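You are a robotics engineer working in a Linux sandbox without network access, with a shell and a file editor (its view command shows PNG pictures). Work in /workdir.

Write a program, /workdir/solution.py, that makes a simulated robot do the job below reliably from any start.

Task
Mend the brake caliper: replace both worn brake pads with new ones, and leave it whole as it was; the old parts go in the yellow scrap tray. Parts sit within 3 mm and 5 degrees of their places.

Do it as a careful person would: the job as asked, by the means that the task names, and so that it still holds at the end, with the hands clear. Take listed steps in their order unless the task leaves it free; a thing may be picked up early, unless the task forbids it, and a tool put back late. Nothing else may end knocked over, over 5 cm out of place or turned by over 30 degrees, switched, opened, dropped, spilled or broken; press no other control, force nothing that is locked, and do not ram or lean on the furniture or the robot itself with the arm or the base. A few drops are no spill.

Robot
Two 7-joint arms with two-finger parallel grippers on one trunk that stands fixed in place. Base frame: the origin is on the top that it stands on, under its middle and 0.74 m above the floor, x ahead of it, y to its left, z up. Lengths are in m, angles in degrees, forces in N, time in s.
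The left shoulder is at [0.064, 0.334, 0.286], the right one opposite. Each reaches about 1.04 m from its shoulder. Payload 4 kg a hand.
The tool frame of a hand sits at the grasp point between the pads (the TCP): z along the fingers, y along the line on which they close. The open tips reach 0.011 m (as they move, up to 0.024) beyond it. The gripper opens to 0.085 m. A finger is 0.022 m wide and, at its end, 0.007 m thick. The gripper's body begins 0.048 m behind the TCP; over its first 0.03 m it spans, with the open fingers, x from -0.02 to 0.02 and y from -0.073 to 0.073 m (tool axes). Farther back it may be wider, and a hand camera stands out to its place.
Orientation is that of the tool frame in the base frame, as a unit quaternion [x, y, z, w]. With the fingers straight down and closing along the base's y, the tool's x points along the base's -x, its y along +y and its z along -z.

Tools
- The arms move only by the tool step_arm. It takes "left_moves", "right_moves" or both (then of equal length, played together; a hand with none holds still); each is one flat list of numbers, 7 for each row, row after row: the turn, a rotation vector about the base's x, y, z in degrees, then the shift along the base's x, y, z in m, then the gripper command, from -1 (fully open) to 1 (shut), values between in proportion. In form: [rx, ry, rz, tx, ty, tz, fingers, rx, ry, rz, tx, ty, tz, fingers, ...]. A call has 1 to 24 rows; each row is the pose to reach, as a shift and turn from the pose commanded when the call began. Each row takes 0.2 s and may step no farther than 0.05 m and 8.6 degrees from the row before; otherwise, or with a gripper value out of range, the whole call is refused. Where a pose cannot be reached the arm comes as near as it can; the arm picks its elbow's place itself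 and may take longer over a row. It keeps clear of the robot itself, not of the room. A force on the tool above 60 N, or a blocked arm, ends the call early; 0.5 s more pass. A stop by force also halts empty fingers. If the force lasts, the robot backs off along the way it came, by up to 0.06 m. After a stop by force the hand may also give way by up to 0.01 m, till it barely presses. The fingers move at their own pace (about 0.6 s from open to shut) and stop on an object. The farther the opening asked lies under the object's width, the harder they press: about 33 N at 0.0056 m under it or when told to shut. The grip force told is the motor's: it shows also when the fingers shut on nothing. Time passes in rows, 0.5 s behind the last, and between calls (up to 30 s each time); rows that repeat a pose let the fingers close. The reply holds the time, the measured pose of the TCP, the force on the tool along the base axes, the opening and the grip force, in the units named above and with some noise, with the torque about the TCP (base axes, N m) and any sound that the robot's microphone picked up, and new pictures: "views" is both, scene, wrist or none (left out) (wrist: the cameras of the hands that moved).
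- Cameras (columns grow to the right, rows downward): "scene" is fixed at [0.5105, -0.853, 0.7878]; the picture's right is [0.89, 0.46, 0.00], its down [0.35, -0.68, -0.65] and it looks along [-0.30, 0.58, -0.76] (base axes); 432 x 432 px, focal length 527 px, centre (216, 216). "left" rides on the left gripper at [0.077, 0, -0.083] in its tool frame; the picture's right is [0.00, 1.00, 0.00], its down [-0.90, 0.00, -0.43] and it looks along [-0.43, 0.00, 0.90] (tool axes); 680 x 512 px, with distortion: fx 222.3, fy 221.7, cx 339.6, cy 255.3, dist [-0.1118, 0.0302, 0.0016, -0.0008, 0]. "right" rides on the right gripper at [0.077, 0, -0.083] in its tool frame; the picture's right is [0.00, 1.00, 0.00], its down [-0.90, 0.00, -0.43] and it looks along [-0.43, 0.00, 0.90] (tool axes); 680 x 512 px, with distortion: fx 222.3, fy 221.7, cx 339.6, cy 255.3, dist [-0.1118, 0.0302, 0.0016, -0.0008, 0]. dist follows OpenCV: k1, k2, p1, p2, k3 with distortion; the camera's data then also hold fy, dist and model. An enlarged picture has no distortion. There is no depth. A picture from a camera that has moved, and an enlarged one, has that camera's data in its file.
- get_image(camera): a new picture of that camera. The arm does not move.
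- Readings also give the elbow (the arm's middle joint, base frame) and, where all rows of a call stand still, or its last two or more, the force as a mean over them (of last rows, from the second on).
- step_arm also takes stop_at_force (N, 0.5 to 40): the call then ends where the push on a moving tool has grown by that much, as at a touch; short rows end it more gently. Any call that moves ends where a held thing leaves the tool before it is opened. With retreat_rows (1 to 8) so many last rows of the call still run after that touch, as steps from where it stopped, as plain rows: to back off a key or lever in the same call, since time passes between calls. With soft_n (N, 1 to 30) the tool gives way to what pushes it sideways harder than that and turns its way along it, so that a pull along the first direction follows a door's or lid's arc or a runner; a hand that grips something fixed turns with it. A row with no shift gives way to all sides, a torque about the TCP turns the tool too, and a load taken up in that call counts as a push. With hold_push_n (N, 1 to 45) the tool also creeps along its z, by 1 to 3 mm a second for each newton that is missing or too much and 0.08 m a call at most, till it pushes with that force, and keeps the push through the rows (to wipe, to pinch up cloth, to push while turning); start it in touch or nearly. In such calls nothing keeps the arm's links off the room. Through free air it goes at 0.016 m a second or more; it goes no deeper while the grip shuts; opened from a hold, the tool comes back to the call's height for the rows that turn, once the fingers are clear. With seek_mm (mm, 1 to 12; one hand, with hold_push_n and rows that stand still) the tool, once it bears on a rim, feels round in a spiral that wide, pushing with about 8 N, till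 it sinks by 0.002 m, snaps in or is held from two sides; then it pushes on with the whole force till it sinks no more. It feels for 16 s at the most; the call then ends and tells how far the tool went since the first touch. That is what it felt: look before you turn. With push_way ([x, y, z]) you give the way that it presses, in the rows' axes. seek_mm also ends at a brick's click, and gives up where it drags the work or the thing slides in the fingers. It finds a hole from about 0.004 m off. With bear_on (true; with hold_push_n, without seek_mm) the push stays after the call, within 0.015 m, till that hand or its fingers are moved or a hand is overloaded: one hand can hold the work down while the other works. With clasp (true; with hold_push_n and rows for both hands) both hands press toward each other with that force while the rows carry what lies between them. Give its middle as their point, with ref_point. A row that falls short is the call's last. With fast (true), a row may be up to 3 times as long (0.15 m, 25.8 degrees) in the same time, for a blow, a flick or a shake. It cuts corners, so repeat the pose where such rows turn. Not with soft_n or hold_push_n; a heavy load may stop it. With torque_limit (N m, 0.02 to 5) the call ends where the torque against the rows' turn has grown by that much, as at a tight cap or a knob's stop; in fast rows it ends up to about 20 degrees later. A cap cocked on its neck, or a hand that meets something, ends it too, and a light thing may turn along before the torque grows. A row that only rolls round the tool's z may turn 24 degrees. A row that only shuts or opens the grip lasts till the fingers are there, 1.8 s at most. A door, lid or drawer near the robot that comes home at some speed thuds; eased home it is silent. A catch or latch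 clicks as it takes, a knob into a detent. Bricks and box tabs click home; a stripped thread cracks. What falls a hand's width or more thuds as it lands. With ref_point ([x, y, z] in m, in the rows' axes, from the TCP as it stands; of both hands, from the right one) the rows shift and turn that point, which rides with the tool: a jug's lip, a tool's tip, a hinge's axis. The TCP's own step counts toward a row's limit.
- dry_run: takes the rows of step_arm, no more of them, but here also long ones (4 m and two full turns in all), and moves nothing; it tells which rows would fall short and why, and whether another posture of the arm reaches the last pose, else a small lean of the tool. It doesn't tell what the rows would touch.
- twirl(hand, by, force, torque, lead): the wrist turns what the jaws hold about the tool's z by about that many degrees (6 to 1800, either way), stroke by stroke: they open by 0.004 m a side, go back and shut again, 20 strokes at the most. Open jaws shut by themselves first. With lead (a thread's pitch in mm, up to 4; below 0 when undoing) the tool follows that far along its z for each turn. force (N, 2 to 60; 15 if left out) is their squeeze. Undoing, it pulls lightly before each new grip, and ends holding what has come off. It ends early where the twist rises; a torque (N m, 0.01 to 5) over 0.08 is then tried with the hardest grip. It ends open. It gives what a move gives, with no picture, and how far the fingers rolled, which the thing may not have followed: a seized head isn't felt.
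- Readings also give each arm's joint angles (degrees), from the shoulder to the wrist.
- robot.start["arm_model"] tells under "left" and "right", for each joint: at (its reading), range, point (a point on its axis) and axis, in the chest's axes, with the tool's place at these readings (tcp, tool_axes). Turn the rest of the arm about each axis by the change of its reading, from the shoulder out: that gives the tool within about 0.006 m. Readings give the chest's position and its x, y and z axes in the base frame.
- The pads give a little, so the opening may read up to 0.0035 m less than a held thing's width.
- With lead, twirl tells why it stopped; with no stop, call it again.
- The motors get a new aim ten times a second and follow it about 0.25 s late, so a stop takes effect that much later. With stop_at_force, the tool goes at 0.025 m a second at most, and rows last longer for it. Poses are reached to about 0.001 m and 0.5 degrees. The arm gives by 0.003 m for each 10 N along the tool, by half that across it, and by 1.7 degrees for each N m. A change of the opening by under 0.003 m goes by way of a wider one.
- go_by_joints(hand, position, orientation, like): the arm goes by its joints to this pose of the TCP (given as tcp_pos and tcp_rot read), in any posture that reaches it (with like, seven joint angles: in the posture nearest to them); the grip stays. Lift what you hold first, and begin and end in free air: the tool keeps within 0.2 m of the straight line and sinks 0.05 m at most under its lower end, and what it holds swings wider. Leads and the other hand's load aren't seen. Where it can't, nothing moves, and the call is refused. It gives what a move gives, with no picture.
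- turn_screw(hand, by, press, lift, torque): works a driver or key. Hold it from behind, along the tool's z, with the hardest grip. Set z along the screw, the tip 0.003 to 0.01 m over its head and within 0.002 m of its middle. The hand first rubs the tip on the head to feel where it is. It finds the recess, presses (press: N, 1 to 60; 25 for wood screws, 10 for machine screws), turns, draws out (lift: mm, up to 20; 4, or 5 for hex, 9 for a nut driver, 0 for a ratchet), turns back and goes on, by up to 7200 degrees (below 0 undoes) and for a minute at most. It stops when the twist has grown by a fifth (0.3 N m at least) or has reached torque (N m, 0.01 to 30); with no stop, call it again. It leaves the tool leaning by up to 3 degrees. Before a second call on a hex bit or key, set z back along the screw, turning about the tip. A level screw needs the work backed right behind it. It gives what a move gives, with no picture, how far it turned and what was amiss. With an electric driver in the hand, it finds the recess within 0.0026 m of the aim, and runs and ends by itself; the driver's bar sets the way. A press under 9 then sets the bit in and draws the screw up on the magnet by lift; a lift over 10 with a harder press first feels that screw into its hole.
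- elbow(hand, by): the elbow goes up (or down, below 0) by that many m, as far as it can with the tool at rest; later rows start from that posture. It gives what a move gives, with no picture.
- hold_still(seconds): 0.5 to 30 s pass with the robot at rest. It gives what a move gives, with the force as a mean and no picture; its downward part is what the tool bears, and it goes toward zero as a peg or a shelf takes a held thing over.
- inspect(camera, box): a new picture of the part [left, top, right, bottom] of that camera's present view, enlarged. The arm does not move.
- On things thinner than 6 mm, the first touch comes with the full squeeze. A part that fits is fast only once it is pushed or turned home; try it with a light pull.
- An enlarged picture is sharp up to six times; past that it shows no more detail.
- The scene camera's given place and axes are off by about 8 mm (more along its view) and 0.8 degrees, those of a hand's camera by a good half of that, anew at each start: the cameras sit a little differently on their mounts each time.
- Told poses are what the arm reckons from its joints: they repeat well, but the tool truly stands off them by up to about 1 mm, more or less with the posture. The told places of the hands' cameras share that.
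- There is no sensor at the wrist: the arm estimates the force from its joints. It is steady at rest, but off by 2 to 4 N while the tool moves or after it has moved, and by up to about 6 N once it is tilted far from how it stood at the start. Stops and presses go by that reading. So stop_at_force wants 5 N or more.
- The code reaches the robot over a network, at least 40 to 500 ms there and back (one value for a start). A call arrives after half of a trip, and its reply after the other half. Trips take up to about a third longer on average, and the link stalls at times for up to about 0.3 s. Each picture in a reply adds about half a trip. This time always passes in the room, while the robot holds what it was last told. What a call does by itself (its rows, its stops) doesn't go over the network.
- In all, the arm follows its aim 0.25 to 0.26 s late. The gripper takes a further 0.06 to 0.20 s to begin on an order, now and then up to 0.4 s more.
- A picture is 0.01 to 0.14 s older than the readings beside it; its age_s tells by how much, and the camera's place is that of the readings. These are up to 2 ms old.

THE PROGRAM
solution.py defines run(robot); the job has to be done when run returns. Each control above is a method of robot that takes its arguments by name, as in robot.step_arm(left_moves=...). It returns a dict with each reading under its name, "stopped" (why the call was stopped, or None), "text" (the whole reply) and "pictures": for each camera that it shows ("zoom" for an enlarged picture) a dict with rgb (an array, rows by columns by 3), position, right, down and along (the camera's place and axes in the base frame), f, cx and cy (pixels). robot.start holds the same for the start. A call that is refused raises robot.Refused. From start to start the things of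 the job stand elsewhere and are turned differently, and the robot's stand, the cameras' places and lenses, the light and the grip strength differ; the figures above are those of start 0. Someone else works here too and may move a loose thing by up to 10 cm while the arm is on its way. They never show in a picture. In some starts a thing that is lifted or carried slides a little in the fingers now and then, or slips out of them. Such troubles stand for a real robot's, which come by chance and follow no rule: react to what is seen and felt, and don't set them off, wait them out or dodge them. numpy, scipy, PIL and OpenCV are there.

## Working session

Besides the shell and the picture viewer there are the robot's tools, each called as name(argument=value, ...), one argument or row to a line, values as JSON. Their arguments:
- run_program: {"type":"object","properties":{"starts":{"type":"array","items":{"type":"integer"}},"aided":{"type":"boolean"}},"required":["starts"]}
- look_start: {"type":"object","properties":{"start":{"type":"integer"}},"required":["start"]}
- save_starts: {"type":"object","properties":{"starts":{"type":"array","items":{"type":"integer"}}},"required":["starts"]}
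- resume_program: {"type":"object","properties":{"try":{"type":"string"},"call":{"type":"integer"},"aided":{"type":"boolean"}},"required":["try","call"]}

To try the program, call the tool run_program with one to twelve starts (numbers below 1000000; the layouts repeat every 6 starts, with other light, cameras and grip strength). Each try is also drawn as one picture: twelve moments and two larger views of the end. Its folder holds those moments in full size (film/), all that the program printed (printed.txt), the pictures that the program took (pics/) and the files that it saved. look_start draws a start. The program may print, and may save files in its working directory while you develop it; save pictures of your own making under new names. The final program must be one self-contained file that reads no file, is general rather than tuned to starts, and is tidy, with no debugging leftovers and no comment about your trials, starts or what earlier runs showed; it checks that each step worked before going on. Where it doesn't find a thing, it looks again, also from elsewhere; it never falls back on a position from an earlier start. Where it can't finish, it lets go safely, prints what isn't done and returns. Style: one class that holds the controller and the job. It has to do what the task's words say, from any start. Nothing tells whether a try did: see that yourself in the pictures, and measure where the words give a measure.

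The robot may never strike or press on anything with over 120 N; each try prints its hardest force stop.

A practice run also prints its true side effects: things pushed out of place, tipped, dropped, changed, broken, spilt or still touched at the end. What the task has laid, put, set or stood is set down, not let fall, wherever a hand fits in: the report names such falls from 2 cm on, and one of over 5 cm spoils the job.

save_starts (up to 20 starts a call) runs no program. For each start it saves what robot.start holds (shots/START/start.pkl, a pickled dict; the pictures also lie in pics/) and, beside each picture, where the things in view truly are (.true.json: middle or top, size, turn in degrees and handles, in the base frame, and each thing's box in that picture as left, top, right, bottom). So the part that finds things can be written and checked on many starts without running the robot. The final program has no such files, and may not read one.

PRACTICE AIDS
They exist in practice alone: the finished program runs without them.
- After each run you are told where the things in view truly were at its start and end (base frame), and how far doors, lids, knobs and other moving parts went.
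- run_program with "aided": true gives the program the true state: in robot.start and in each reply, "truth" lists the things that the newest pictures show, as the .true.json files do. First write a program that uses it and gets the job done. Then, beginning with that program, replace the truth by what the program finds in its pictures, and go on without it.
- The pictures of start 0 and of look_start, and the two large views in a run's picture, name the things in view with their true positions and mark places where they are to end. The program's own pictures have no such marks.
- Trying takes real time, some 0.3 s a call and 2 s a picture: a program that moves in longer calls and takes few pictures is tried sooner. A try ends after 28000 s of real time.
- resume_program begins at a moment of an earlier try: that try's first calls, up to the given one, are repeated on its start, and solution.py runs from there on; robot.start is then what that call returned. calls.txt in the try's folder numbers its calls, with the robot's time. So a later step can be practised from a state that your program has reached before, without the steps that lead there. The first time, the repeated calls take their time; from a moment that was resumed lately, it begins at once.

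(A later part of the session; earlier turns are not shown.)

```bash
cd /workdir && ls && wc -l src/*
```

```text
__pycache__
build.py
dbg.py
devjob.py
devtail.py
ed.py
hook_drop.py
job.py
kin.py
lg.py
mont.py
off.py
pics
runs
shots
solution.py
src
st.py
start0
tmp
xlib.py
   85 src/00_head.py
  138 src/10_models.py
   96 src/15_arms.py
  325 src/20_vision.py
   95 src/30_kinds.py
  701 src/40_job.py
 1440 total
```

```bash
cd /workdir && cat src/00_head.py src/10_models.py src/15_arms.py
```

```text
"""Replace both brake pads of the caliper.

The cover is set aside, both pins are drawn back until they rest in the front wall alone, the worn
pads are laid in the scrap tray, the new ones are set in with their linings facing each other, and
pins and cover are pushed home. Every thing is found by fitting a solid model of it to the hand
cameras' pictures, and every move is planned against a model of the arms and the bench.

Lengths are in metres and angles in degrees unless a name or a note says otherwise. A pose is a
4 x 4 matrix in the base frame.
"""
from functools import lru_cache
from itertools import chain, islice, product
from types import SimpleNamespace as Record

import cv2
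import numpy as np
from scipy import ndimage
from scipy.optimize import least_squares
from scipy.spatial import ConvexHull
from scipy.spatial.transform import Rotation

MM = 0.001
HANDS = ("left", "right")
UP = np.array([0.0, 0.0, 1.0])


# ---------------------------------------------------------------------------------------- poses

def shift(x=0.0, y=0.0, z=0.0):
    pose = np.eye(4)
    pose[:3, 3] = x, y, z
    return pose


def turn(axis, degrees):
    i, j = {"x": (1, 2), "y": (2, 0), "z": (0, 1)}[axis]
    cos, sin = np.cos(np.radians(degrees)), np.sin(np.radians(degrees))
    pose = np.eye(4)
    pose[i, i], pose[i, j], pose[j, i], pose[j, j] = cos, -sin, sin, cos
    return pose


def twist(values):
    """The pose for a shift and a rotation vector, six numbers in all."""
    pose = shift(*values[:3])
    pose[:3, :3] = cv2.Rodrigues(np.radians(values[3:6]))[0]
    return pose


def invert(pose):
    inverse = np.eye(4)
    inverse[:3, :3] = pose[:3, :3].T
    inverse[:3, 3] = -pose[:3, :3].T @ pose[:3, 3]
    return inverse


def apply(pose, points):
    return np.asarray(points, float) @ pose[:3, :3].T + pose[:3, 3]


def difference(start, end):
    """Shift and rotation vector, both in base axes, that lead from one pose to another."""
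    rotation = Rotation.from_matrix(end[:3, :3] @ start[:3, :3].T)
    return end[:3, 3] - start[:3, 3], rotation.as_rotvec(degrees=True)


def distance(start, end):
    """How far two poses are apart: a length and an angle."""
    return tuple(float(np.linalg.norm(part)) for part in difference(start, end))


def displaced(pose, offset, rotation=(0.0, 0.0, 0.0)):
    """The pose, shifted and turned about its own origin in base axes."""
    result = twist([0, 0, 0, *rotation]) @ pose
    result[:3, 3] = pose[:3, 3] + offset
    return result


def raised(pose, height):
    return shift(z=height) @ pose


def between(start, end, share):
    offset, rotation = difference(start, end)
    return displaced(start, share * offset, share * rotation)
# --------------------------------------------------------------------------------- solid models

def solid(colour, corners_mm):
    """A convex solid with its face planes, and its edges with the two faces that meet there."""
    corners = np.array(corners_mm, float) * MM
    hull = ConvexHull(corners)
    normals = hull.equations[:, :3]
    edges, faces = [], []
    for face, k in product(range(len(normals)), range(3)):
        other = hull.neighbors[face, k]
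        if other > face and normals[face] @ normals[other] < 0.9999:
            edges.append(corners[np.delete(hull.simplices[face], k)])
            faces.append(normals[[face, other]])
    return Record(colour=colour, corners=corners, edges=np.array(edges), faces=np.array(faces),
                  planes=np.unique(hull.equations.round(7), axis=0))


def block(colour, x, y, z):
    return solid(colour, list(product(x, y, z)))


def rounded(a, b, radius):
    """Outline of the rectangle over the spans a and b, with rounded corners."""
    angles = np.radians([0, 22.5, 45, 67.5, 90])
    return [(a[i] + (2 * i - 1) * radius * (np.cos(t) - 1), b[j] + (2 * j - 1) * radius * (np.sin(t) - 1))
            for i, j, t in product((0, 1), (0, 1), angles)]


def prism(colour, outline_xz, y):
    return solid(colour, [(x, end, z) for (x, z), end in product(outline_xz, y)])


def rod(colour, x, y, z, radius):
    angles = np.radians(np.arange(0, 360, 15))
    return prism(colour, list(zip(x + radius * np.cos(angles), z + radius * np.sin(angles))), y)


def caliper_model():
    """Origin on the bench, x along the slot, pin heads toward -y. Colourless parts only hide others."""
    side = [(x * (1.04 if z < 80 else 1), z) for x, z in rounded((-48.5, 48.5), (56, 106), 10)]
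    parts = [block("blue", (-80, 80), (-60, 60), (0, 12.5)),
             prism("red", side, (-30, -12.1)), prism("red", side, (12.1, 30)),
             block("red", (-33.1, 33.1), (-12.1, 12.1), (56, 60)), block(None, (-45, 45), (-14, 20), (12, 56)),
             block(None, (-66, -48), (2, 24), (78, 98)), block(None, (48, 67), (10, 23), (84, 100))]
    for s in (1, -1):
        end = [(x, z) for x, z in side if x * s > 0] + [(33.1 * s, 56), (33.1 * s, 106)]
        parts += [prism("red", end, (-12.1, 12.1)),
                  rod(None, 0, (30 * s, 37.5 * s), 68, 21), block(None, (-49, 49), (13 * s, 35 * s), (50, 78)),
                  block("red", (33.3 * s, 36.1 * s), (-14.2, 14.2), (106, 111.8)),
                  block("grey", (30.1 * s, 33.1 * s), (-6.5, 6.5), (103, 104.1))]
    return parts


def pad_model(colour, lining):
    """Origin under the middle of the backing plate, tab up, lining toward -y."""
    return [block(colour, (-32.5, 32.5), (-2, 2), (0, 45.3)), block(colour, (-10.9, 10.9), (-2, 2), (45.3, 59.9)),
            block("dark", (-28.1, 28.1), (-2 - lining, -2), (2, 30.6))]


def cover_model():
    """Origin in the middle of its open underside."""
    levels = [(0, 0), (18, 0), (19.4, 0.6), (20, 2)]
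    return [solid("dark", [(x, y, z) for z, inset in levels
                           for x, y in rounded((inset - 39.5, 39.5 - inset), (inset - 18, 18 - inset), 2.2 - inset)])]


def walls(colour, outer, inner, z, y=0.0):
    """Four walls round a rectangle, given by half sizes, with its middle at y."""
    return [wall for s in (1, -1) for wall in (
        block(colour, (-outer[0], outer[0]), (y + s * inner[1], y + s * outer[1]), z),
        block(colour, (s * inner[0], s * outer[0]), (y - inner[1], y + inner[1]), z))]


def finger_reach(gap):
    """How far the fingertips stand beyond the TCP at an opening; the linkage swings them outward."""
    return np.sqrt(0.0575 ** 2 - (gap / 2 - 0.0057) ** 2) - 0.033


def finger_model(gap):
    """Both fingers as they look, in the tool frame."""
    half, tip = gap / 2 / MM, finger_reach(gap) / MM - 1
    face = [(x, z) for x, z in rounded((-10.95, 10.95), (tip - 37.4, tip), 4.7) if z > tip - 10]
    face += [(-10.95, tip - 37.4), (10.95, tip - 37.4)]
    linkage = [(half + 1, tip - 38), (half + 13, tip - 37), (half + 34, tip - 43), (72, -80), (7, -80)]
    parts = [block(None, (-20, 20), (-40, 40), (-80, -47))]
    for s in (1, -1):
        parts += [prism("dark", face, (s * half, s * (half + 1.6))),
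                  prism("grey", face, (s * (half + 1.6), s * (half + 6.6))),
                  block(None, (-8, 8), (s * (half + 7), s * (half + 14)), (tip - 40, tip - 5.5)),
                  solid(None, [(x, s * y, z) for x in (-14, 14) for y, z in linkage])]
    return parts


def pin_model():
    """Origin where head and shaft meet, head toward -y. The head's flat ends mirror what is around."""
    return [rod("mirror", 0, (-17, -16.5), 0, 5.4), rod("gold", 0, (-16.5, -0.2), 0, 5.8),
            rod("mirror", 0, (-0.2, 0), 0, 5.6), rod("grey", 0, (0, 55), 0, 2.75)]


def board_model():
    """The board with its two holders for new pads."""
    return [block("pale", (-110, 110), (-140, 140), (8.5, 9)), block(None, (-110, 110), (-140, 140), (0, 8.5)),
            *(wall for y in (-52.3, 37.7) for wall in walls("wood", (37.4, 8.75), (33.45, 4.95), (9, 31), y))]


def tray_model():
    return [block("yellow", (-77, 77), (-92, 92), (0, 4)), *walls("yellow", (85, 100), (77, 92), (0, 40))]


def limb(start, end, radius):
    """A round bar between two points."""
    across = np.linalg.svd([np.subtract(end, start)])[2][1:]
    angles = np.radians(np.arange(0, 360, 22.5))
    ring = 1.01 * radius * np.column_stack([np.cos(angles), np.sin(angles)]) @ across
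    return solid(None, np.concatenate([start + ring, end + ring]) / MM)


def corners_of(solids):
    return np.concatenate([part.corners for part in solids])


def middle_of(solids):
    corners = corners_of(solids)
    return (corners.min(axis=0) + corners.max(axis=0)) / 2


def radius_of(solids):
    return np.linalg.norm(corners_of(solids) - middle_of(solids), axis=1).max()


def resting(solids, attitude, x=0.0, y=0.0, level=0.0):
    """The pose in which a model, turned to an attitude, rests on a level with its middle over (x, y)."""
    middle = apply(attitude, middle_of(solids))
    return shift(x - middle[0], y - middle[1], level - apply(attitude, corners_of(solids))[:, 2].min()) @ attitude


def all_round(attitudes, step):
    return [turn("z", yaw) @ attitude for attitude in attitudes for yaw in range(0, 360, step)]
# ----------------------------------------------------------------------------------------- arms

FULL_GAP, EMPTY_GAP = 0.085, 0.0015
SHOULDERS = {"left": np.array([0.06, 0.33, 0.286]), "right": np.array([0.06, -0.33, 0.286])}
UPPER_ARM, FOREARM, HAND_LENGTH = 0.4208, 0.3144, 0.3095
CAMERA_MOUNT = shift(0.0767, 0, -0.0829) @ turn("y", -25.5) @ turn("z", 90)
TRUNK = [*(limb(shoulder * [1, 1, 0], shoulder + 0.05 * UP, 0.046) for shoulder in SHOULDERS.values()),
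         limb((0, 0, 0), (0, 0, 0.1), 0.047), block(None, (-125, 70), (-30, 30), (85, 135)),
         limb((-0.06, 0, 0.1), (-0.15, 0, 0.8), 0.04)]

# A posture is six angles: those of the arm's joints but the third, which stays at zero so that the
# elbow is upright. They count about the axes z, y, y, z, y, z of the stretched arm.
JOINT_RANGES = np.array([(-165, 165), (-60, 110), (15, 144), (-140, 140), (-114, 114), (-170, 170)])
JOINT_SIGNS = {"left": np.array([-1, 1, 1, 1, 1, 1]), "right": np.array([1, 1, 1, -1, 1, -1])}
EASY_POSTURE = np.array([0, 20, 100, 0, 45, 0])


def posture_for(side, poses, near=EASY_POSTURE):
    """The posture of an arm for each of the tool's poses, with the wrist turned as in the one given."""
    wrist = poses[..., :3, 3] - HAND_LENGTH * poses[..., :3, 2] - SHOULDERS[side]
    x, y, z = np.moveaxis(wrist, -1, 0)
    bend = np.arccos(np.clip((x * x + y * y + z * z - UPPER_ARM ** 2 - FOREARM ** 2) / (2 * UPPER_ARM * FOREARM), -1, 1))
    swing = np.arctan2(y, x)
    pitch = np.arctan2(np.hypot(x, y), z) - np.arctan2(FOREARM * np.sin(bend), UPPER_ARM + FOREARM * np.cos(bend))
    forearm = Rotation.from_euler("ZY", np.stack([swing, pitch + bend], axis=-1).reshape(-1, 2))
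    rest = forearm.inv().as_matrix().reshape(*np.shape(x), 3, 3) @ poses[..., :3, :3]
    angles = np.degrees(np.stack([swing, pitch, bend, np.arctan2(rest[..., 1, 2], rest[..., 0, 2]),
                                  np.arccos(np.clip(rest[..., 2, 2], -1, 1)),
                                  np.arctan2(-rest[..., 2, 1], rest[..., 2, 0])], axis=-1))
    both = np.array([angles, angles * [1, 1, 1, 1, -1, 1] + [0, 0, 0, 180, 0, 180]])
    change = (both - near + 180) % 360 - 180
    strain = np.abs(change[..., 3:5]).sum(axis=-1, keepdims=True)
    return near + np.where(strain[0] <= strain[1], change[0], change[1])


def pose_in(side, posture):
    """The tool's pose in a posture."""
    pose = shift(*SHOULDERS[side])
    for axis, angle, length in zip("zyyzyz", posture, (0, UPPER_ARM, FOREARM, 0, HAND_LENGTH, 0)):
        pose = pose @ turn(axis, angle) @ shift(z=length)
    return pose @ turn("z", 180)


def joint_reserve(postures):
    """How far the joint nearest to the end of its range is from it."""
    return np.minimum(postures - JOINT_RANGES[:, 0], JOINT_RANGES[:, 1] - postures).min(axis=-1)


def in_steps(poses, stride, angle=8.0):
    """Evenly spaced poses along the line through the given ones, from after the first to the last."""
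    lengths = [max(np.divide(distance(a, b), (stride, angle))) + 1e-9 for a, b in zip(poses, poses[1:])]
    marks = np.concatenate([[0], np.cumsum(lengths)])
    stops = np.interp(np.linspace(0, marks[-1], int(np.ceil(marks[-1])) + 1), marks, np.arange(len(poses)))
    return [between(poses[int(stop)], poses[int(stop) + 1], stop % 1) for stop in stops[1:-1]] + [poses[-1]]


def balls_in(spans_mm, radius, margin):
    """Rows of (x, y, z, radius) for balls that fill a box and stand out of it by a margin; all given in mm."""
    axes = []
    for span in spans_mm:
        room = max(np.ptp(span) / 2 - radius, 0)
        axes.append(np.mean(span) + np.linspace(-room, room, int(np.ceil(1.3 * room / radius)) + 1))
    return np.array(list(product(*axes, [radius + margin]))) * MM


@lru_cache
def hand_balls(opening, gap):
    """The hand at an opening, with the fingers as long as they are when closed to the gap."""
    half, tip = opening / 2 / MM, finger_reach(gap) / MM
    boxes = [((0, 0), (0, 0), (-320, -75), 38, 8), ((0, 0), (0, 0), (-310, -310), 55, 10),
             ((-62, -39), (-18, 18), (-107, -70), 10, 6), ((50, 86), (-14, 14), (-104, -77), 12, 7),
             ((30, 70), (-48, 48), (-160, -135), 14, 8), ((-20, 20), (-38, 38), (-86, -48), 19, 4)]
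    for s in (1, -1):
        boxes += [((-11, 11), (s * half, s * (half + 7)), (tip - 37, tip), 3.5, 0.7),
                  ((-8, 8), (s * (half + 2), s * (half + 13.5)), (tip - 44, tip - 6), 5.5, 1),
                  ((-14, 14), (s * (half + 4), s * (half + 34)), (tip - 68, tip - 40), 14, 4),
                  ((-18, 18), (s * (half / 4 + 27), s * (half / 4 + 63)), (-96, -48), 18, 4)]
        boxes += [((x, x), (s * y, s * y), (tip - 0.5, tip - 0.5), 0.5, 0.7)
                  for x, y in product((-10.5, 10.5), (half + 0.5, half + 6.5))]
    return np.concatenate([balls_in(box[:3], *box[3:]) for box in boxes])


def gauge(obstacles):
    """A function for the gap that balls leave to the bench and to (solid, pose) pairs, at each of some poses."""
    planes = [part.planes @ invert(pose) for part, pose in obstacles]
    firsts, planes = np.cumsum([0, *map(len, planes[:-1])]), np.concatenate(planes)

    def clearance(balls, poses):
        gaps = []
        for pose in poses:
            centres = apply(pose, balls[:, :3])
            outside = np.maximum.reduceat(centres @ planes[:, :3].T + planes[:, 3], firsts, axis=1).min(axis=1)
            gaps.append((np.minimum(outside, centres[:, 2]) - balls[:, 3]).min())
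        return np.array(gaps)

    return clearance
```

```bash
cd /workdir && cat src/20_vision.py src/30_kinds.py
```

```text
# --------------------------------------------------------------------------------------- vision

BENCH_GREEN = np.array([0.75, 1.0, 0.88])
COLOURS = {  # spans of hue, saturation and value
    "green": ((128, 172), (0.12, 0.42), (0.10, 2)),
    "teal": ((177, 204), (0.24, 2), (0.08, 2)),
    "blue": ((204, 240), (0.22, 2), (0.07, 2)),
    "red": ((-25, 12), (0.28, 2), (0.08, 2)),
    "brown": ((13, 29), (0.24, 0.64), (0.10, 2)),
    "wood": ((25, 42), (0.26, 0.62), (0.10, 2)),
    "yellow": ((34, 58), (0.48, 2), (0.12, 2)),
    "gold": ((34, 75), (0.13, 0.62), (0.20, 2)),
    "pale": (None, (-1, 0.22), (0.34, 2)),
    "grey": (None, (-1, 0.22), (0.10, 2)),
    "dark": (None, (-1, 0.20), (-1, 0.52)),
    "mirror": ((-99, 399), (-1, 2), (-1, 2)),
}
RIM = cv2.getStructuringElement(cv2.MORPH_ELLIPSE, (9, 9))


def likeness(rgb, colour):
    """How well colour-balanced pixels match a named colour, from 0 to 1."""
    pixels = np.ascontiguousarray(rgb, np.float32).reshape(-1, 1, 3)
    hue, saturation, value = cv2.cvtColor(pixels, cv2.COLOR_RGB2HSV).reshape(-1, 3).T
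    hues, saturations, values = COLOURS[colour]

    def within(x, span, softness):
        return np.clip(np.minimum(x - span[0], span[1] - x) / softness + 0.5, 0, 1)

    score = within(saturation * np.minimum(1, value / 0.2), saturations, 0.06) * within(value, values, 0.06)
    if hues:
        score *= within((hue + 60) % 360 - 60, hues, 5)
    else:
        score *= 1 - likeness(pixels, "green").ravel()
    return score.reshape(rgb.shape[:-1])


def colour_gains(images):
    """Gains for red, green and blue that give the bench its known green in a camera's pictures."""
    pixels = np.concatenate([cv2.blur(image, (5, 5))[::4, ::4].reshape(-1, 3) for image in images]) / 255
    hue, saturation, value = cv2.cvtColor(np.float32(pixels[None]), cv2.COLOR_RGB2HSV)[0].T
    bench = pixels[(hue > 110) & (hue < 175) & (saturation > 0.14) & (saturation < 0.4) & (value > 0.25)]
    if len(bench) < 200:
        return np.ones(3)
    gains = BENCH_GREEN / np.median(bench / bench[:, 1:2], axis=0)
    return gains / gains.mean()


def make_view(picture, gains, pose, screens=()):
    """A picture with its camera. Screens are the (solid, pose) pairs known to block parts of it."""
    return Record(rgb=np.float32(picture["rgb"] * gains / 255), pose=pose,
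                  focal=np.array([picture["f"], picture.get("fy", picture["f"])], float),
                  centre=np.array([picture["cx"], picture["cy"]]) - 0.5,
                  distortion=np.array(picture.get("dist", np.zeros(5)), float), screens=list(screens))


def to_pixels(view, points):
    """Where points, given in the camera's frame, show; far outside the picture if they cannot."""
    x, y = (points[:, :2] / np.maximum(points[:, 2:], 1e-3)).T
    k1, k2, p1, p2, k3 = view.distortion
    r2 = np.minimum(x * x + y * y, 5.0)
    x, y = np.clip(x, -5, 5), np.clip(y, -5, 5)
    scale = 1 + r2 * (k1 + r2 * (k2 + r2 * k3))
    bent = np.column_stack([x * scale + 2 * p1 * x * y + p2 * (r2 + 2 * x * x),
                            y * scale + 2 * p2 * x * y + p1 * (r2 + 2 * y * y)])
    return bent * view.focal + view.centre


def project(view, points):
    return to_pixels(view, apply(invert(view.pose), np.reshape(points, (-1, 3))))


def to_rays(view, pixels):
    """The rays through pixels in the camera's frame, each with a depth of one."""
    flat = (np.reshape(pixels, (-1, 2)) - view.centre) / view.focal
    if view.distortion.any():
        flat = cv2.undistortPoints(flat[:, None], np.eye(3), view.distortion)[:, 0]
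    return np.column_stack([flat, np.ones(len(flat))])


def on_level(view, pixels, height):
    """Where the rays through pixels meet a level plane."""
    rays = to_rays(view, pixels) @ view.pose[:3, :3].T
    return view.pose[:3, 3] + rays * (height - view.pose[2, 3]) / np.minimum(rays[:, 2:], -1e-3)


def in_picture(view, pixels, border=0):
    size = np.array(view.rgb.shape[1::-1])
    return ((pixels >= border) & (pixels <= size - 1 - border)).all(axis=-1)


def sample(image, pixels):
    """The image at pixels, given as rows by columns by 2."""
    return cv2.remap(image, np.float32(pixels), None, cv2.INTER_LINEAR, borderMode=cv2.BORDER_REPLICATE)


def cast(scene, rays):
    """Depth, index and face normal of the first of the (solid, pose) pairs that each ray meets."""
    depth, index, normal = np.full(len(rays), 9.0), np.full(len(rays), -1), np.zeros((len(rays), 3))
    for number, (part, pose) in enumerate(scene):
        normals = part.planes[:, :3] @ pose[:3, :3].T
        slope = rays @ normals.T + 1e-12
        reach = (normals @ pose[:3, 3] - part.planes[:, 3]) / slope
        entries = np.where(slope < 0, reach, -np.inf)
        entry = entries.max(axis=1)
        hit = (entry > 0) & (entry < depth) & (entry < np.where(slope > 0, reach, np.inf).min(axis=1))
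        depth[hit], index[hit], normal[hit] = entry[hit], number, normals[entries[hit].argmax(axis=1)]
    return depth, index, normal


def scene_in_camera(view, solids, pose, others):
    """A model at a pose in the camera's frame, followed by all that may hide it."""
    from_base = invert(view.pose)
    return [(part, pose) for part in solids] + [(part, from_base @ at) for part, at in [*view.screens, *others]]


def visible_edges(view, solids, pose, others, spacing=5.0):
    """Points on the edges that a model shows from a pose in the camera's frame.

    With each come its pixel, the edge's normal in the picture, and the colours expected behind and
    ahead of it along that normal ("" where any background may show).
    """
    eye = invert(pose)[:3, 3]
    points, ways = [np.zeros((0, 3))], [np.zeros((0, 3))]
    for part in solids:
        facing = np.einsum("efk,ek->ef", part.faces, eye - part.edges[:, 0]) > 0
        sharp = np.einsum("ek,ek->e", part.faces[:, 0], part.faces[:, 1]) < 0.3
        shown = (facing[:, 0] != facing[:, 1]) | (facing[:, 0] & sharp)
        for ends in part.edges[shown] if part.colour else ():
            length = np.linalg.norm(np.subtract(*to_pixels(view, apply(pose, ends))))
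            count = min(int(length / spacing + 0.5), 40)
            points.append(ends[0] + np.outer((np.arange(count) + 0.5) / max(count, 1), ends[1] - ends[0]))
            ways.append(np.tile(ends[1] - ends[0], (count, 1)))
    points, ways = np.concatenate(points), np.concatenate(ways)
    pixels = to_pixels(view, apply(pose, points))
    along = to_pixels(view, apply(pose, points + 0.01 * ways)) - pixels
    normals = along[:, ::-1] * [1, -1] / (np.linalg.norm(along, axis=1, keepdims=True) + 1e-12)
    shown = in_picture(view, pixels, 5)
    points, pixels, normals = points[shown], pixels[shown], normals[shown]
    if not len(points):
        return points, pixels, normals, np.zeros((0, 2), str)

    scene = scene_in_camera(view, solids, pose, others)
    probes = np.concatenate([pixels + step * normals for step in (-0.3, 0.3, -2.5, 2.5)])
    depth, index, face = (x.reshape(4, len(points), *x.shape[1:]) for x in cast(scene, to_rays(view, probes)))
    names = np.array([part.colour or "?" for part, _ in scene] + [""])[index]
    unhidden = depth[:2].min(axis=0) > apply(pose, points)[:, 2] - 1.5 * MM
    step = ((names[0] != names[1]) | (np.abs(depth[0] - depth[1]) > 2 * MM)
            | (np.einsum("nk,nk->n", face[0], face[1]) < 0.3))
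    names[(names == "?") & (depth > depth.min(axis=0) + 4 * MM)] = ""
    plain = (names[0] == names[2]) & (names[1] == names[3]) & (names != "?").all(axis=0)
    keep = unhidden & step & plain
    return points[keep], pixels[keep], normals[keep], names[:2, keep].T


def colour_steps(view, pixels, normals, colours, reach):
    """At each pixel along each normal: where exactly a colour step lies there, and how well it suits."""
    steps = np.arange(-reach - 3, reach + 4)
    line = pixels[:, None] + steps[:, None] * normals[:, None]
    beside = (normals[:, ::-1] * [1, -1])[:, None]
    profile = np.mean([sample(view.rgb, line + k * beside) for k in (-2, -1, 0, 1, 2)], axis=0)
    slope = np.linalg.norm(np.gradient(profile, axis=1), axis=2)
    peak, before, after = slope[:, 3:-3], slope[:, 2:-4], slope[:, 4:-2]
    sides = (profile[:, :-6] + profile[:, 1:-5]) / 2, (profile[:, 5:-1] + profile[:, 6:]) / 2
    suits = np.ones(peak.shape) * np.where(colours[:, :1] == colours[:, 1:], 0.5, 1)
    for side, name in product((0, 1), set(colours.ravel()) - {""}):
        rows = colours[:, side] == name
        if rows.any():
            ends_here = (colours[rows, 1 - side] == "")[:, None]
            beyond = np.where(ends_here, 1 - 0.75 * likeness(sides[1 - side][rows], name), 1)
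            suits[rows] *= (0.15 + 0.85 * likeness(sides[side][rows], name)) * beyond
    contrast = np.linalg.norm(sides[0] - sides[1], axis=2)
    strength = np.tanh(contrast / 0.12) * np.tanh(peak / 0.03) * ((peak >= before) & (peak > after) & (contrast > 0.035))
    fine = np.clip(0.5 * (after - before) / np.maximum(2 * peak - before - after, 1e-6), -0.5, 0.5)
    return steps[3:-3] + fine, suits * strength


def find_edges(view, pixels, normals, colours, reach, slack):
    """Along each normal, the distance to its edge in pixels, and a weight.

    The whole outline is first shifted, within reach, to where it meets the most colour steps. Each
    point then takes the best step within about slack of there.
    """
    offsets, weights = colour_steps(view, pixels, normals, colours, reach)
    near = ndimage.gaussian_filter1d(ndimage.maximum_filter1d(weights, 2 * int(slack) + 1), slack / 2)
    points = np.arange(len(pixels))
    shifts = pixel_grid((-reach, -reach), (reach, reach), 41).reshape(-1, 2)
    shifts = shifts[np.linalg.norm(shifts, axis=1) < reach]
    votes = near[points, np.rint(shifts @ normals.T).astype(int) + reach].mean(axis=1)
    agreed = shifts[(votes * (1 - 0.2 * np.linalg.norm(shifts, axis=1) / reach)).argmax()]
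    best = points, (weights * np.exp(-((offsets - (normals @ agreed)[:, None]) / (2.5 * slack)) ** 2)).argmax(axis=1)
    return offsets[best], weights[best]


def fit_edges(sights, spread, reach):
    """The parameters that lay models' edges on the pictures' edges, and the share that then agree.

    A sight is (view, solids, place, others), where place turns the parameters into the model's pose
    in that camera's frame. Spread is how far each parameter is expected to lie from zero (0 keeps it
    there), and reach how far from the model an edge is first looked for.
    """
    spread = np.array(spread, float)
    free = np.eye(len(spread))[spread > 0] * spread
    scaled, share = np.zeros(len(free)), 0.0
    for narrowing, tolerance in ((1, 0.15), (1, 0.1), (0.7, 0.05), (0.3, 0.03), (0, 0), (0, 0)):
        matches, agreeing, telling = [], [], []
        for view, solids, place, others in sights:
            pose = place(scaled @ free)
            points, pixels, normals, colours = visible_edges(view, solids, pose, others)
            if len(points) > 5:
                scale = view.focal[0] / np.median(apply(pose, points)[:, 2])
                span, slack = int(np.clip(narrowing * reach * scale, 4, 60)), max(tolerance * reach * scale, 1.0)
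                offsets, weights = find_edges(view, pixels, normals, colours, span, slack)
                slack = max(slack, np.percentile(np.abs(offsets) * (weights > 0.1), 75) * narrowing)
                matches.append((view, place, points, pixels + offsets[:, None] * normals, normals, weights, slack))
                agreeing += list((weights > 0.02) & (np.abs(offsets) < max(1.5, 0.45 * MM * scale)))
                telling += list(np.where(colours[:, 0] == colours[:, 1], 0.2, 1))
        if len(agreeing) < 20:
            return scaled @ free, 0.0

        def misses(values):
            parts = [1.5 * values]
            for view, place, points, targets, normals, weights, slack in matches:
                miss = ((to_pixels(view, apply(place(values @ free), points)) - targets) * normals).sum(axis=1)
                parts.append(np.sign(miss) * np.sqrt(weights * np.log1p((miss / slack) ** 2)))
            return np.concatenate(parts)

        share = float(np.average(agreeing, weights=telling))
        scaled = least_squares(misses, scaled, max_nfev=12).x
    return scaled @ free, share


def pixel_grid(low, high, count):
    return np.stack(np.meshgrid(*np.linspace(low, high, count).T), axis=-1)


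def colour_match(view, solids, pose, others):
    """How well a picture has a model's colours where they should show, from 0 to 1."""
    in_camera = invert(view.pose) @ pose
    outline = to_pixels(view, apply(in_camera, corners_of(solids)))
    outline = np.clip(outline, 0, np.array(view.rgb.shape[1::-1]) - 1)
    pixels = pixel_grid(outline.min(axis=0), outline.max(axis=0), 64)
    index = cast(scene_in_camera(view, solids, in_camera, others), to_rays(view, pixels))[1]
    seen, matches = sample(view.rgb, pixels).reshape(-1, 3), []
    for colour in {part.colour for part in solids} - {None}:
        expected = np.isin(index, [i for i, part in enumerate(solids) if part.colour == colour])
        if expected.sum() > 12:
            matches.append(likeness(seen[expected], colour).mean())
    return float(np.mean(matches)) if matches and np.ptp(outline, axis=0).min() > 10 else 0.0


def fit_pose(view, solids, pose, spread, reach, others, pivot):
    """Refine a model's pose, and rate from 0 to 1 how well the picture bears it out.

    Spread is given along and about the axes of the pivot, a frame on the model.
    """
    to_pivot, back = invert(view.pose) @ pose @ pivot, invert(pivot)
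    values, share = fit_edges([(view, solids, lambda each: to_pivot @ twist(each) @ back, others)], spread, reach)
    pose = pose @ pivot @ twist(values) @ back
    return Record(pose=pose, quality=share * np.sqrt(colour_match(view, solids, pose, others)))


def blobs(view, colour, others):
    """Patches of a colour that known things do not explain: the middle of each and the level under it."""
    rgb = cv2.blur(view.rgb, (3, 3))[::2, ::2]
    alike = likeness(rgb, colour)
    rows, columns = np.nonzero(alike > 0.5)
    if not len(rows):
        return []
    rays = to_rays(view, 2.0 * np.column_stack([columns, rows]))
    fall = np.maximum(-rays @ view.pose[2, :3], 1e-3)
    scene = scene_in_camera(view, [], None, others)
    depth, index, _ = cast(scene, rays)
    depth = np.minimum(depth, view.pose[2, 3] / fall)
    behind = np.array([part.colour or "mirror" for part, _ in scene] + ["green"])[index]
    behind[(index >= 0) & (index < len(view.screens))] = "mirror"
    explained = sum((behind == name) * likeness(rgb[rows, columns], name) for name in set(behind))
    mask = np.zeros(alike.shape, np.uint8)
    mask[rows, columns] = (alike[rows, columns] > explained + 0.2) & (fall > 0.45 * np.linalg.norm(rays, axis=1))
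    count, labels, _, centres = cv2.connectedComponentsWithStats(cv2.morphologyEx(mask, cv2.MORPH_OPEN, np.ones((2, 2))))
    labels, levels = labels[rows, columns], view.pose[2, 3] - depth * fall
    areas = np.bincount(labels, (2 * depth / view.focal[0]) ** 2, count)
    return [(2 * centres[i], np.percentile(levels[labels == i], 70))
            for i in np.argsort(-areas)[:16] if i and areas[i] > 1.2e-4]


def match_templates(view, solids, attitudes, point, level, others):
    """For each attitude, the pose near a point, resting on a level, where a model looks most like the picture.

    The matches come with the best first.
    """
    middle, radius = middle_of(solids), radius_of(solids)
    sight = point - view.pose[:3, 3]
    aimed = Record(pose=view.pose.copy(), focal=np.full(2, 27 * np.linalg.norm(sight) / radius),
                   centre=np.zeros(2), distortion=np.zeros(5), screens=view.screens)
    aimed.pose[:3, :3] = Rotation.align_vectors([sight, view.pose[:3, 0]], [UP, (1, 0, 0)], [1e3, 1])[0].as_matrix()
    rays = to_rays(aimed, pixel_grid((-55, -55), (55, 55), 111))
    pixels = project(view, apply(aimed.pose, rays)).reshape(111, 111, 2)
    blur = max(np.linalg.norm(pixels[55, 55] - pixels[55, 56]) / 3, 0.3)
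    patch = sample(cv2.GaussianBlur(view.rgb, (0, 0), blur), pixels)
    hidden = cast(scene_in_camera(aimed, [], None, others), rays)[0] < np.linalg.norm(sight) - radius / 2
    shown = in_picture(view, pixels) & ~hidden.reshape(111, 111)
    maps = {colour: np.float32(np.where(shown, likeness(patch, colour), 0.4))
            for colour in {part.colour for part in solids} - {None, "mirror"}}
    colours, corners = np.array([part.colour or "" for part in solids] + [""]), corners_of(solids) - middle
    template_rays, matches = to_rays(aimed, pixel_grid((-33, -33), (33, 33), 67)), []
    for attitude in attitudes:
        height, centred = level - (corners @ attitude[2, :3]).min(), attitude @ shift(*-middle)
        in_camera = invert(aimed.pose) @ shift(*on_level(aimed, (0, 0), height)[0]) @ centred
        drawn = colours[cast([(part, in_camera) for part in solids], template_rays)[1]].reshape(67, 67)
        scores, total = np.zeros((45, 45)), 1e-6
        for colour, seen in maps.items():
            inside = np.float32(drawn == colour)
            around = cv2.dilate(inside, RIM) - inside
            if inside.any() and around.any():
                template = inside / inside.sum() - 0.7 * around / around.sum()
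                scores += np.sqrt(inside.sum()) * cv2.matchTemplate(seen, template, cv2.TM_CCORR)
                total += np.sqrt(inside.sum())
        best = np.array(np.unravel_index(scores.argmax(), scores.shape))[::-1] - 22
        matches.append(Record(pose=shift(*on_level(aimed, best, height)[0]) @ centred, quality=scores.max() / total))
    return best_first(matches)


def best_first(results):
    return sorted(results, key=lambda result: -result.quality)
# ------------------------------------------------------------------------------- kinds of things

LEVEL = np.eye(4)
ALONG_X, ALONG_Y, ALONG_Z = turn("z", 90), LEVEL, turn("x", 90)
FLAT = [turn("x", 90), turn("x", -90)]
ON_END = [turn("y", 90), turn("y", -90)]
LEANING = [turn("x", side * tilt) @ turn("y", spin)
           for tilt, step in ((68, 90), (45, 45), (20, 45)) for side in (1, -1) for spin in range(0, 360, step)]


def grips(point_mm, closing, width_mm, contacts, cost=0.0, step=5):
    """Grips on a point of a thing from all round the line on which the fingers close.

    A contact tells where the point lies on the fingers' faces, in mm aside from their middle and
    back from their tips, and what that adds to the cost.
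    """
    width = width_mm * MM
    frames = [shift(*np.multiply(point_mm, MM)) @ closing @ turn("y", lean) @ turn("z", side)
              for lean, side in product(range(0, 360, step), (0, 180))]
    return [Record(pose=frame @ shift(aside * MM, 0, depth * MM - finger_reach(width)), cost=cost + extra,
                   width=width, opening=min(width + 0.009, FULL_GAP))
            for frame, (aside, depth, extra) in product(frames, contacts)]


def pad_grips(lining):
    """Grips across the plate's edges, and pinches on its faces for a pad that stands awkwardly."""
    on_edge = [(0, 8, 0), (0, 6, 0.3), (0, 4, 0.8), (0, 1.2, 2),
               (7, 4, 1.5), (-7, 4, 1.5), (10.3, 0.8, 3), (-10.3, 0.8, 3)]
    found = [*grips((0, 0, 55), ALONG_X, 22, on_edge), *grips((0, 0, 32), ALONG_X, 65, on_edge, 1),
             *grips((0, 0, 30), ALONG_Z, 60, on_edge[1:4], 2, 15)]
    for point, width in (((0, 0, 53), 4), ((25, 0, 39), 4), ((-25, 0, 39), 4), ((0, -lining / 2, 8), 4 + lining)):
        found += grips(point, ALONG_Y, width, [(0, 4, 0)], 3, 30)
    for grip in found:  # a pad that the hand's camera sees edge on is hard to measure
        grip.cost += 20 * max(0.04 - abs((grip.pose @ CAMERA_MOUNT)[1, 3]), 0)
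    return found


def cover_grips():
    contacts = [(0, 7, 0), (0, 3, 0.4), (0, -1, 1), (7, 3, 1.2), (-7, 3, 1.2)]
    return [*grips((0, 0, 10), ALONG_Y, 36, contacts), *grips((0, 0, 10), ALONG_X, 79, contacts, 1),
            *(grip for x in (22, -22) for grip in grips((x, 0, 10), ALONG_Y, 36, contacts[:3], 1.5, 15))]


def pin_grips():
    """Grips from above on the head; the less of its length lies between the fingers, the more they cost."""
    found, axis = [], np.outer(np.arange(-16.5, 0), (0, MM, 0))
    for roll, y in product((0, 15, -15, 30, -30), range(-24, 1, 3)):
        for grip in grips((0, y, 0), turn("y", roll) @ ALONG_X, 11.4, [(0, 6.5, 0), (0, 4.5, 0.6)], abs(roll) / 15):
            x, _, z = apply(invert(grip.pose), axis).T
            length_mm = np.sum((np.abs(x) < 0.011) & (z < finger_reach(grip.width) - 0.004))
            grip.cost += 0.12 * (17 - length_mm)
            if length_mm >= 7 and grip.pose[2, 2] < -0.3:
                found.append(grip)
    return found


def kind(name, solids, colour, rests=([LEVEL],), holds=()):
    """Rests are the attitudes in which such a thing can lie on a level, in groups with the handiest first."""
    corners = corners_of(solids) / MM
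    balls = balls_in(zip(corners.min(axis=0), corners.max(axis=0)), 5, 0) if holds else None
    return Record(name=name, solids=solids, colour=colour, rests=rests, grips=holds, balls=balls)


CALIPER = kind("caliper", caliper_model(), "red")
BOARD = kind("pad board", board_model(), "wood")
TRAY = kind("scrap tray", tray_model(), "yellow")
COVER = kind("cover", cover_model(), "dark", [[LEVEL], FLAT + ON_END, [turn("x", 180)]], cover_grips())
PIN = kind("pin", pin_model(), "gold", holds=pin_grips())
WORN_PAD = kind("worn pad", pad_model("brown", 1), "brown", [FLAT], pad_grips(1))
NEW_PAD = kind("new pad", pad_model("teal", 5), "teal", [FLAT[:1], FLAT[1:]], pad_grips(5))

COVER_SEATS = [shift(z=0.106) @ turn("z", yaw) for yaw in (0, 180)]
PIN_SEATS = [shift(x, -0.030, 0.098) for x in (-0.021, 0.021)]
PAD_SEATS = [turn("z", yaw) @ shift(0, 0.00925, 0.060) for yaw in (0, 180)]
HOLDER_SEATS = [shift(y=y) @ turn("z", yaw) @ shift(0, 0.0024, 0.009) for yaw in (0, 180) for y in (-0.0523, 0.0377)]
PIN_TRAVEL = 0.0395  # frees both pads and leaves the pin resting in the front wall


def drawn_out(seat, length):
    """The place of a pin that is drawn out of its seat. Once it is clear of the pads it sags in the wall."""
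    sag = np.interp(length, (0.012, 0.038, 0.046), (0, 4.2, 7))
    return seat @ shift(y=0.008) @ turn("x", sag) @ shift(y=-0.008 - length)


def seating(seat, short):
    """A way to leave a part in its seat: where it is let go, perhaps a little short, and where it comes to rest."""
    return Record(place=raised(seat, short), rest=seat, cost=500 * short)


def layings(its_kind, rests, spot, level, cost=0.0):
    """Ways to leave a part on a spot. A pad may touch down with one edge and sink flat from there."""
    leans = (0,) if its_kind is COVER else (0, 30, -30, 45, -45)
    return [Record(place=resting(its_kind.solids, attitude @ turn("x", lean), *spot, level),
                   rest=resting(its_kind.solids, attitude, *spot, level), cost=cost + (lean / 30) ** 4)
            for attitude, lean in product(all_round(rests, 30), leans)]
```

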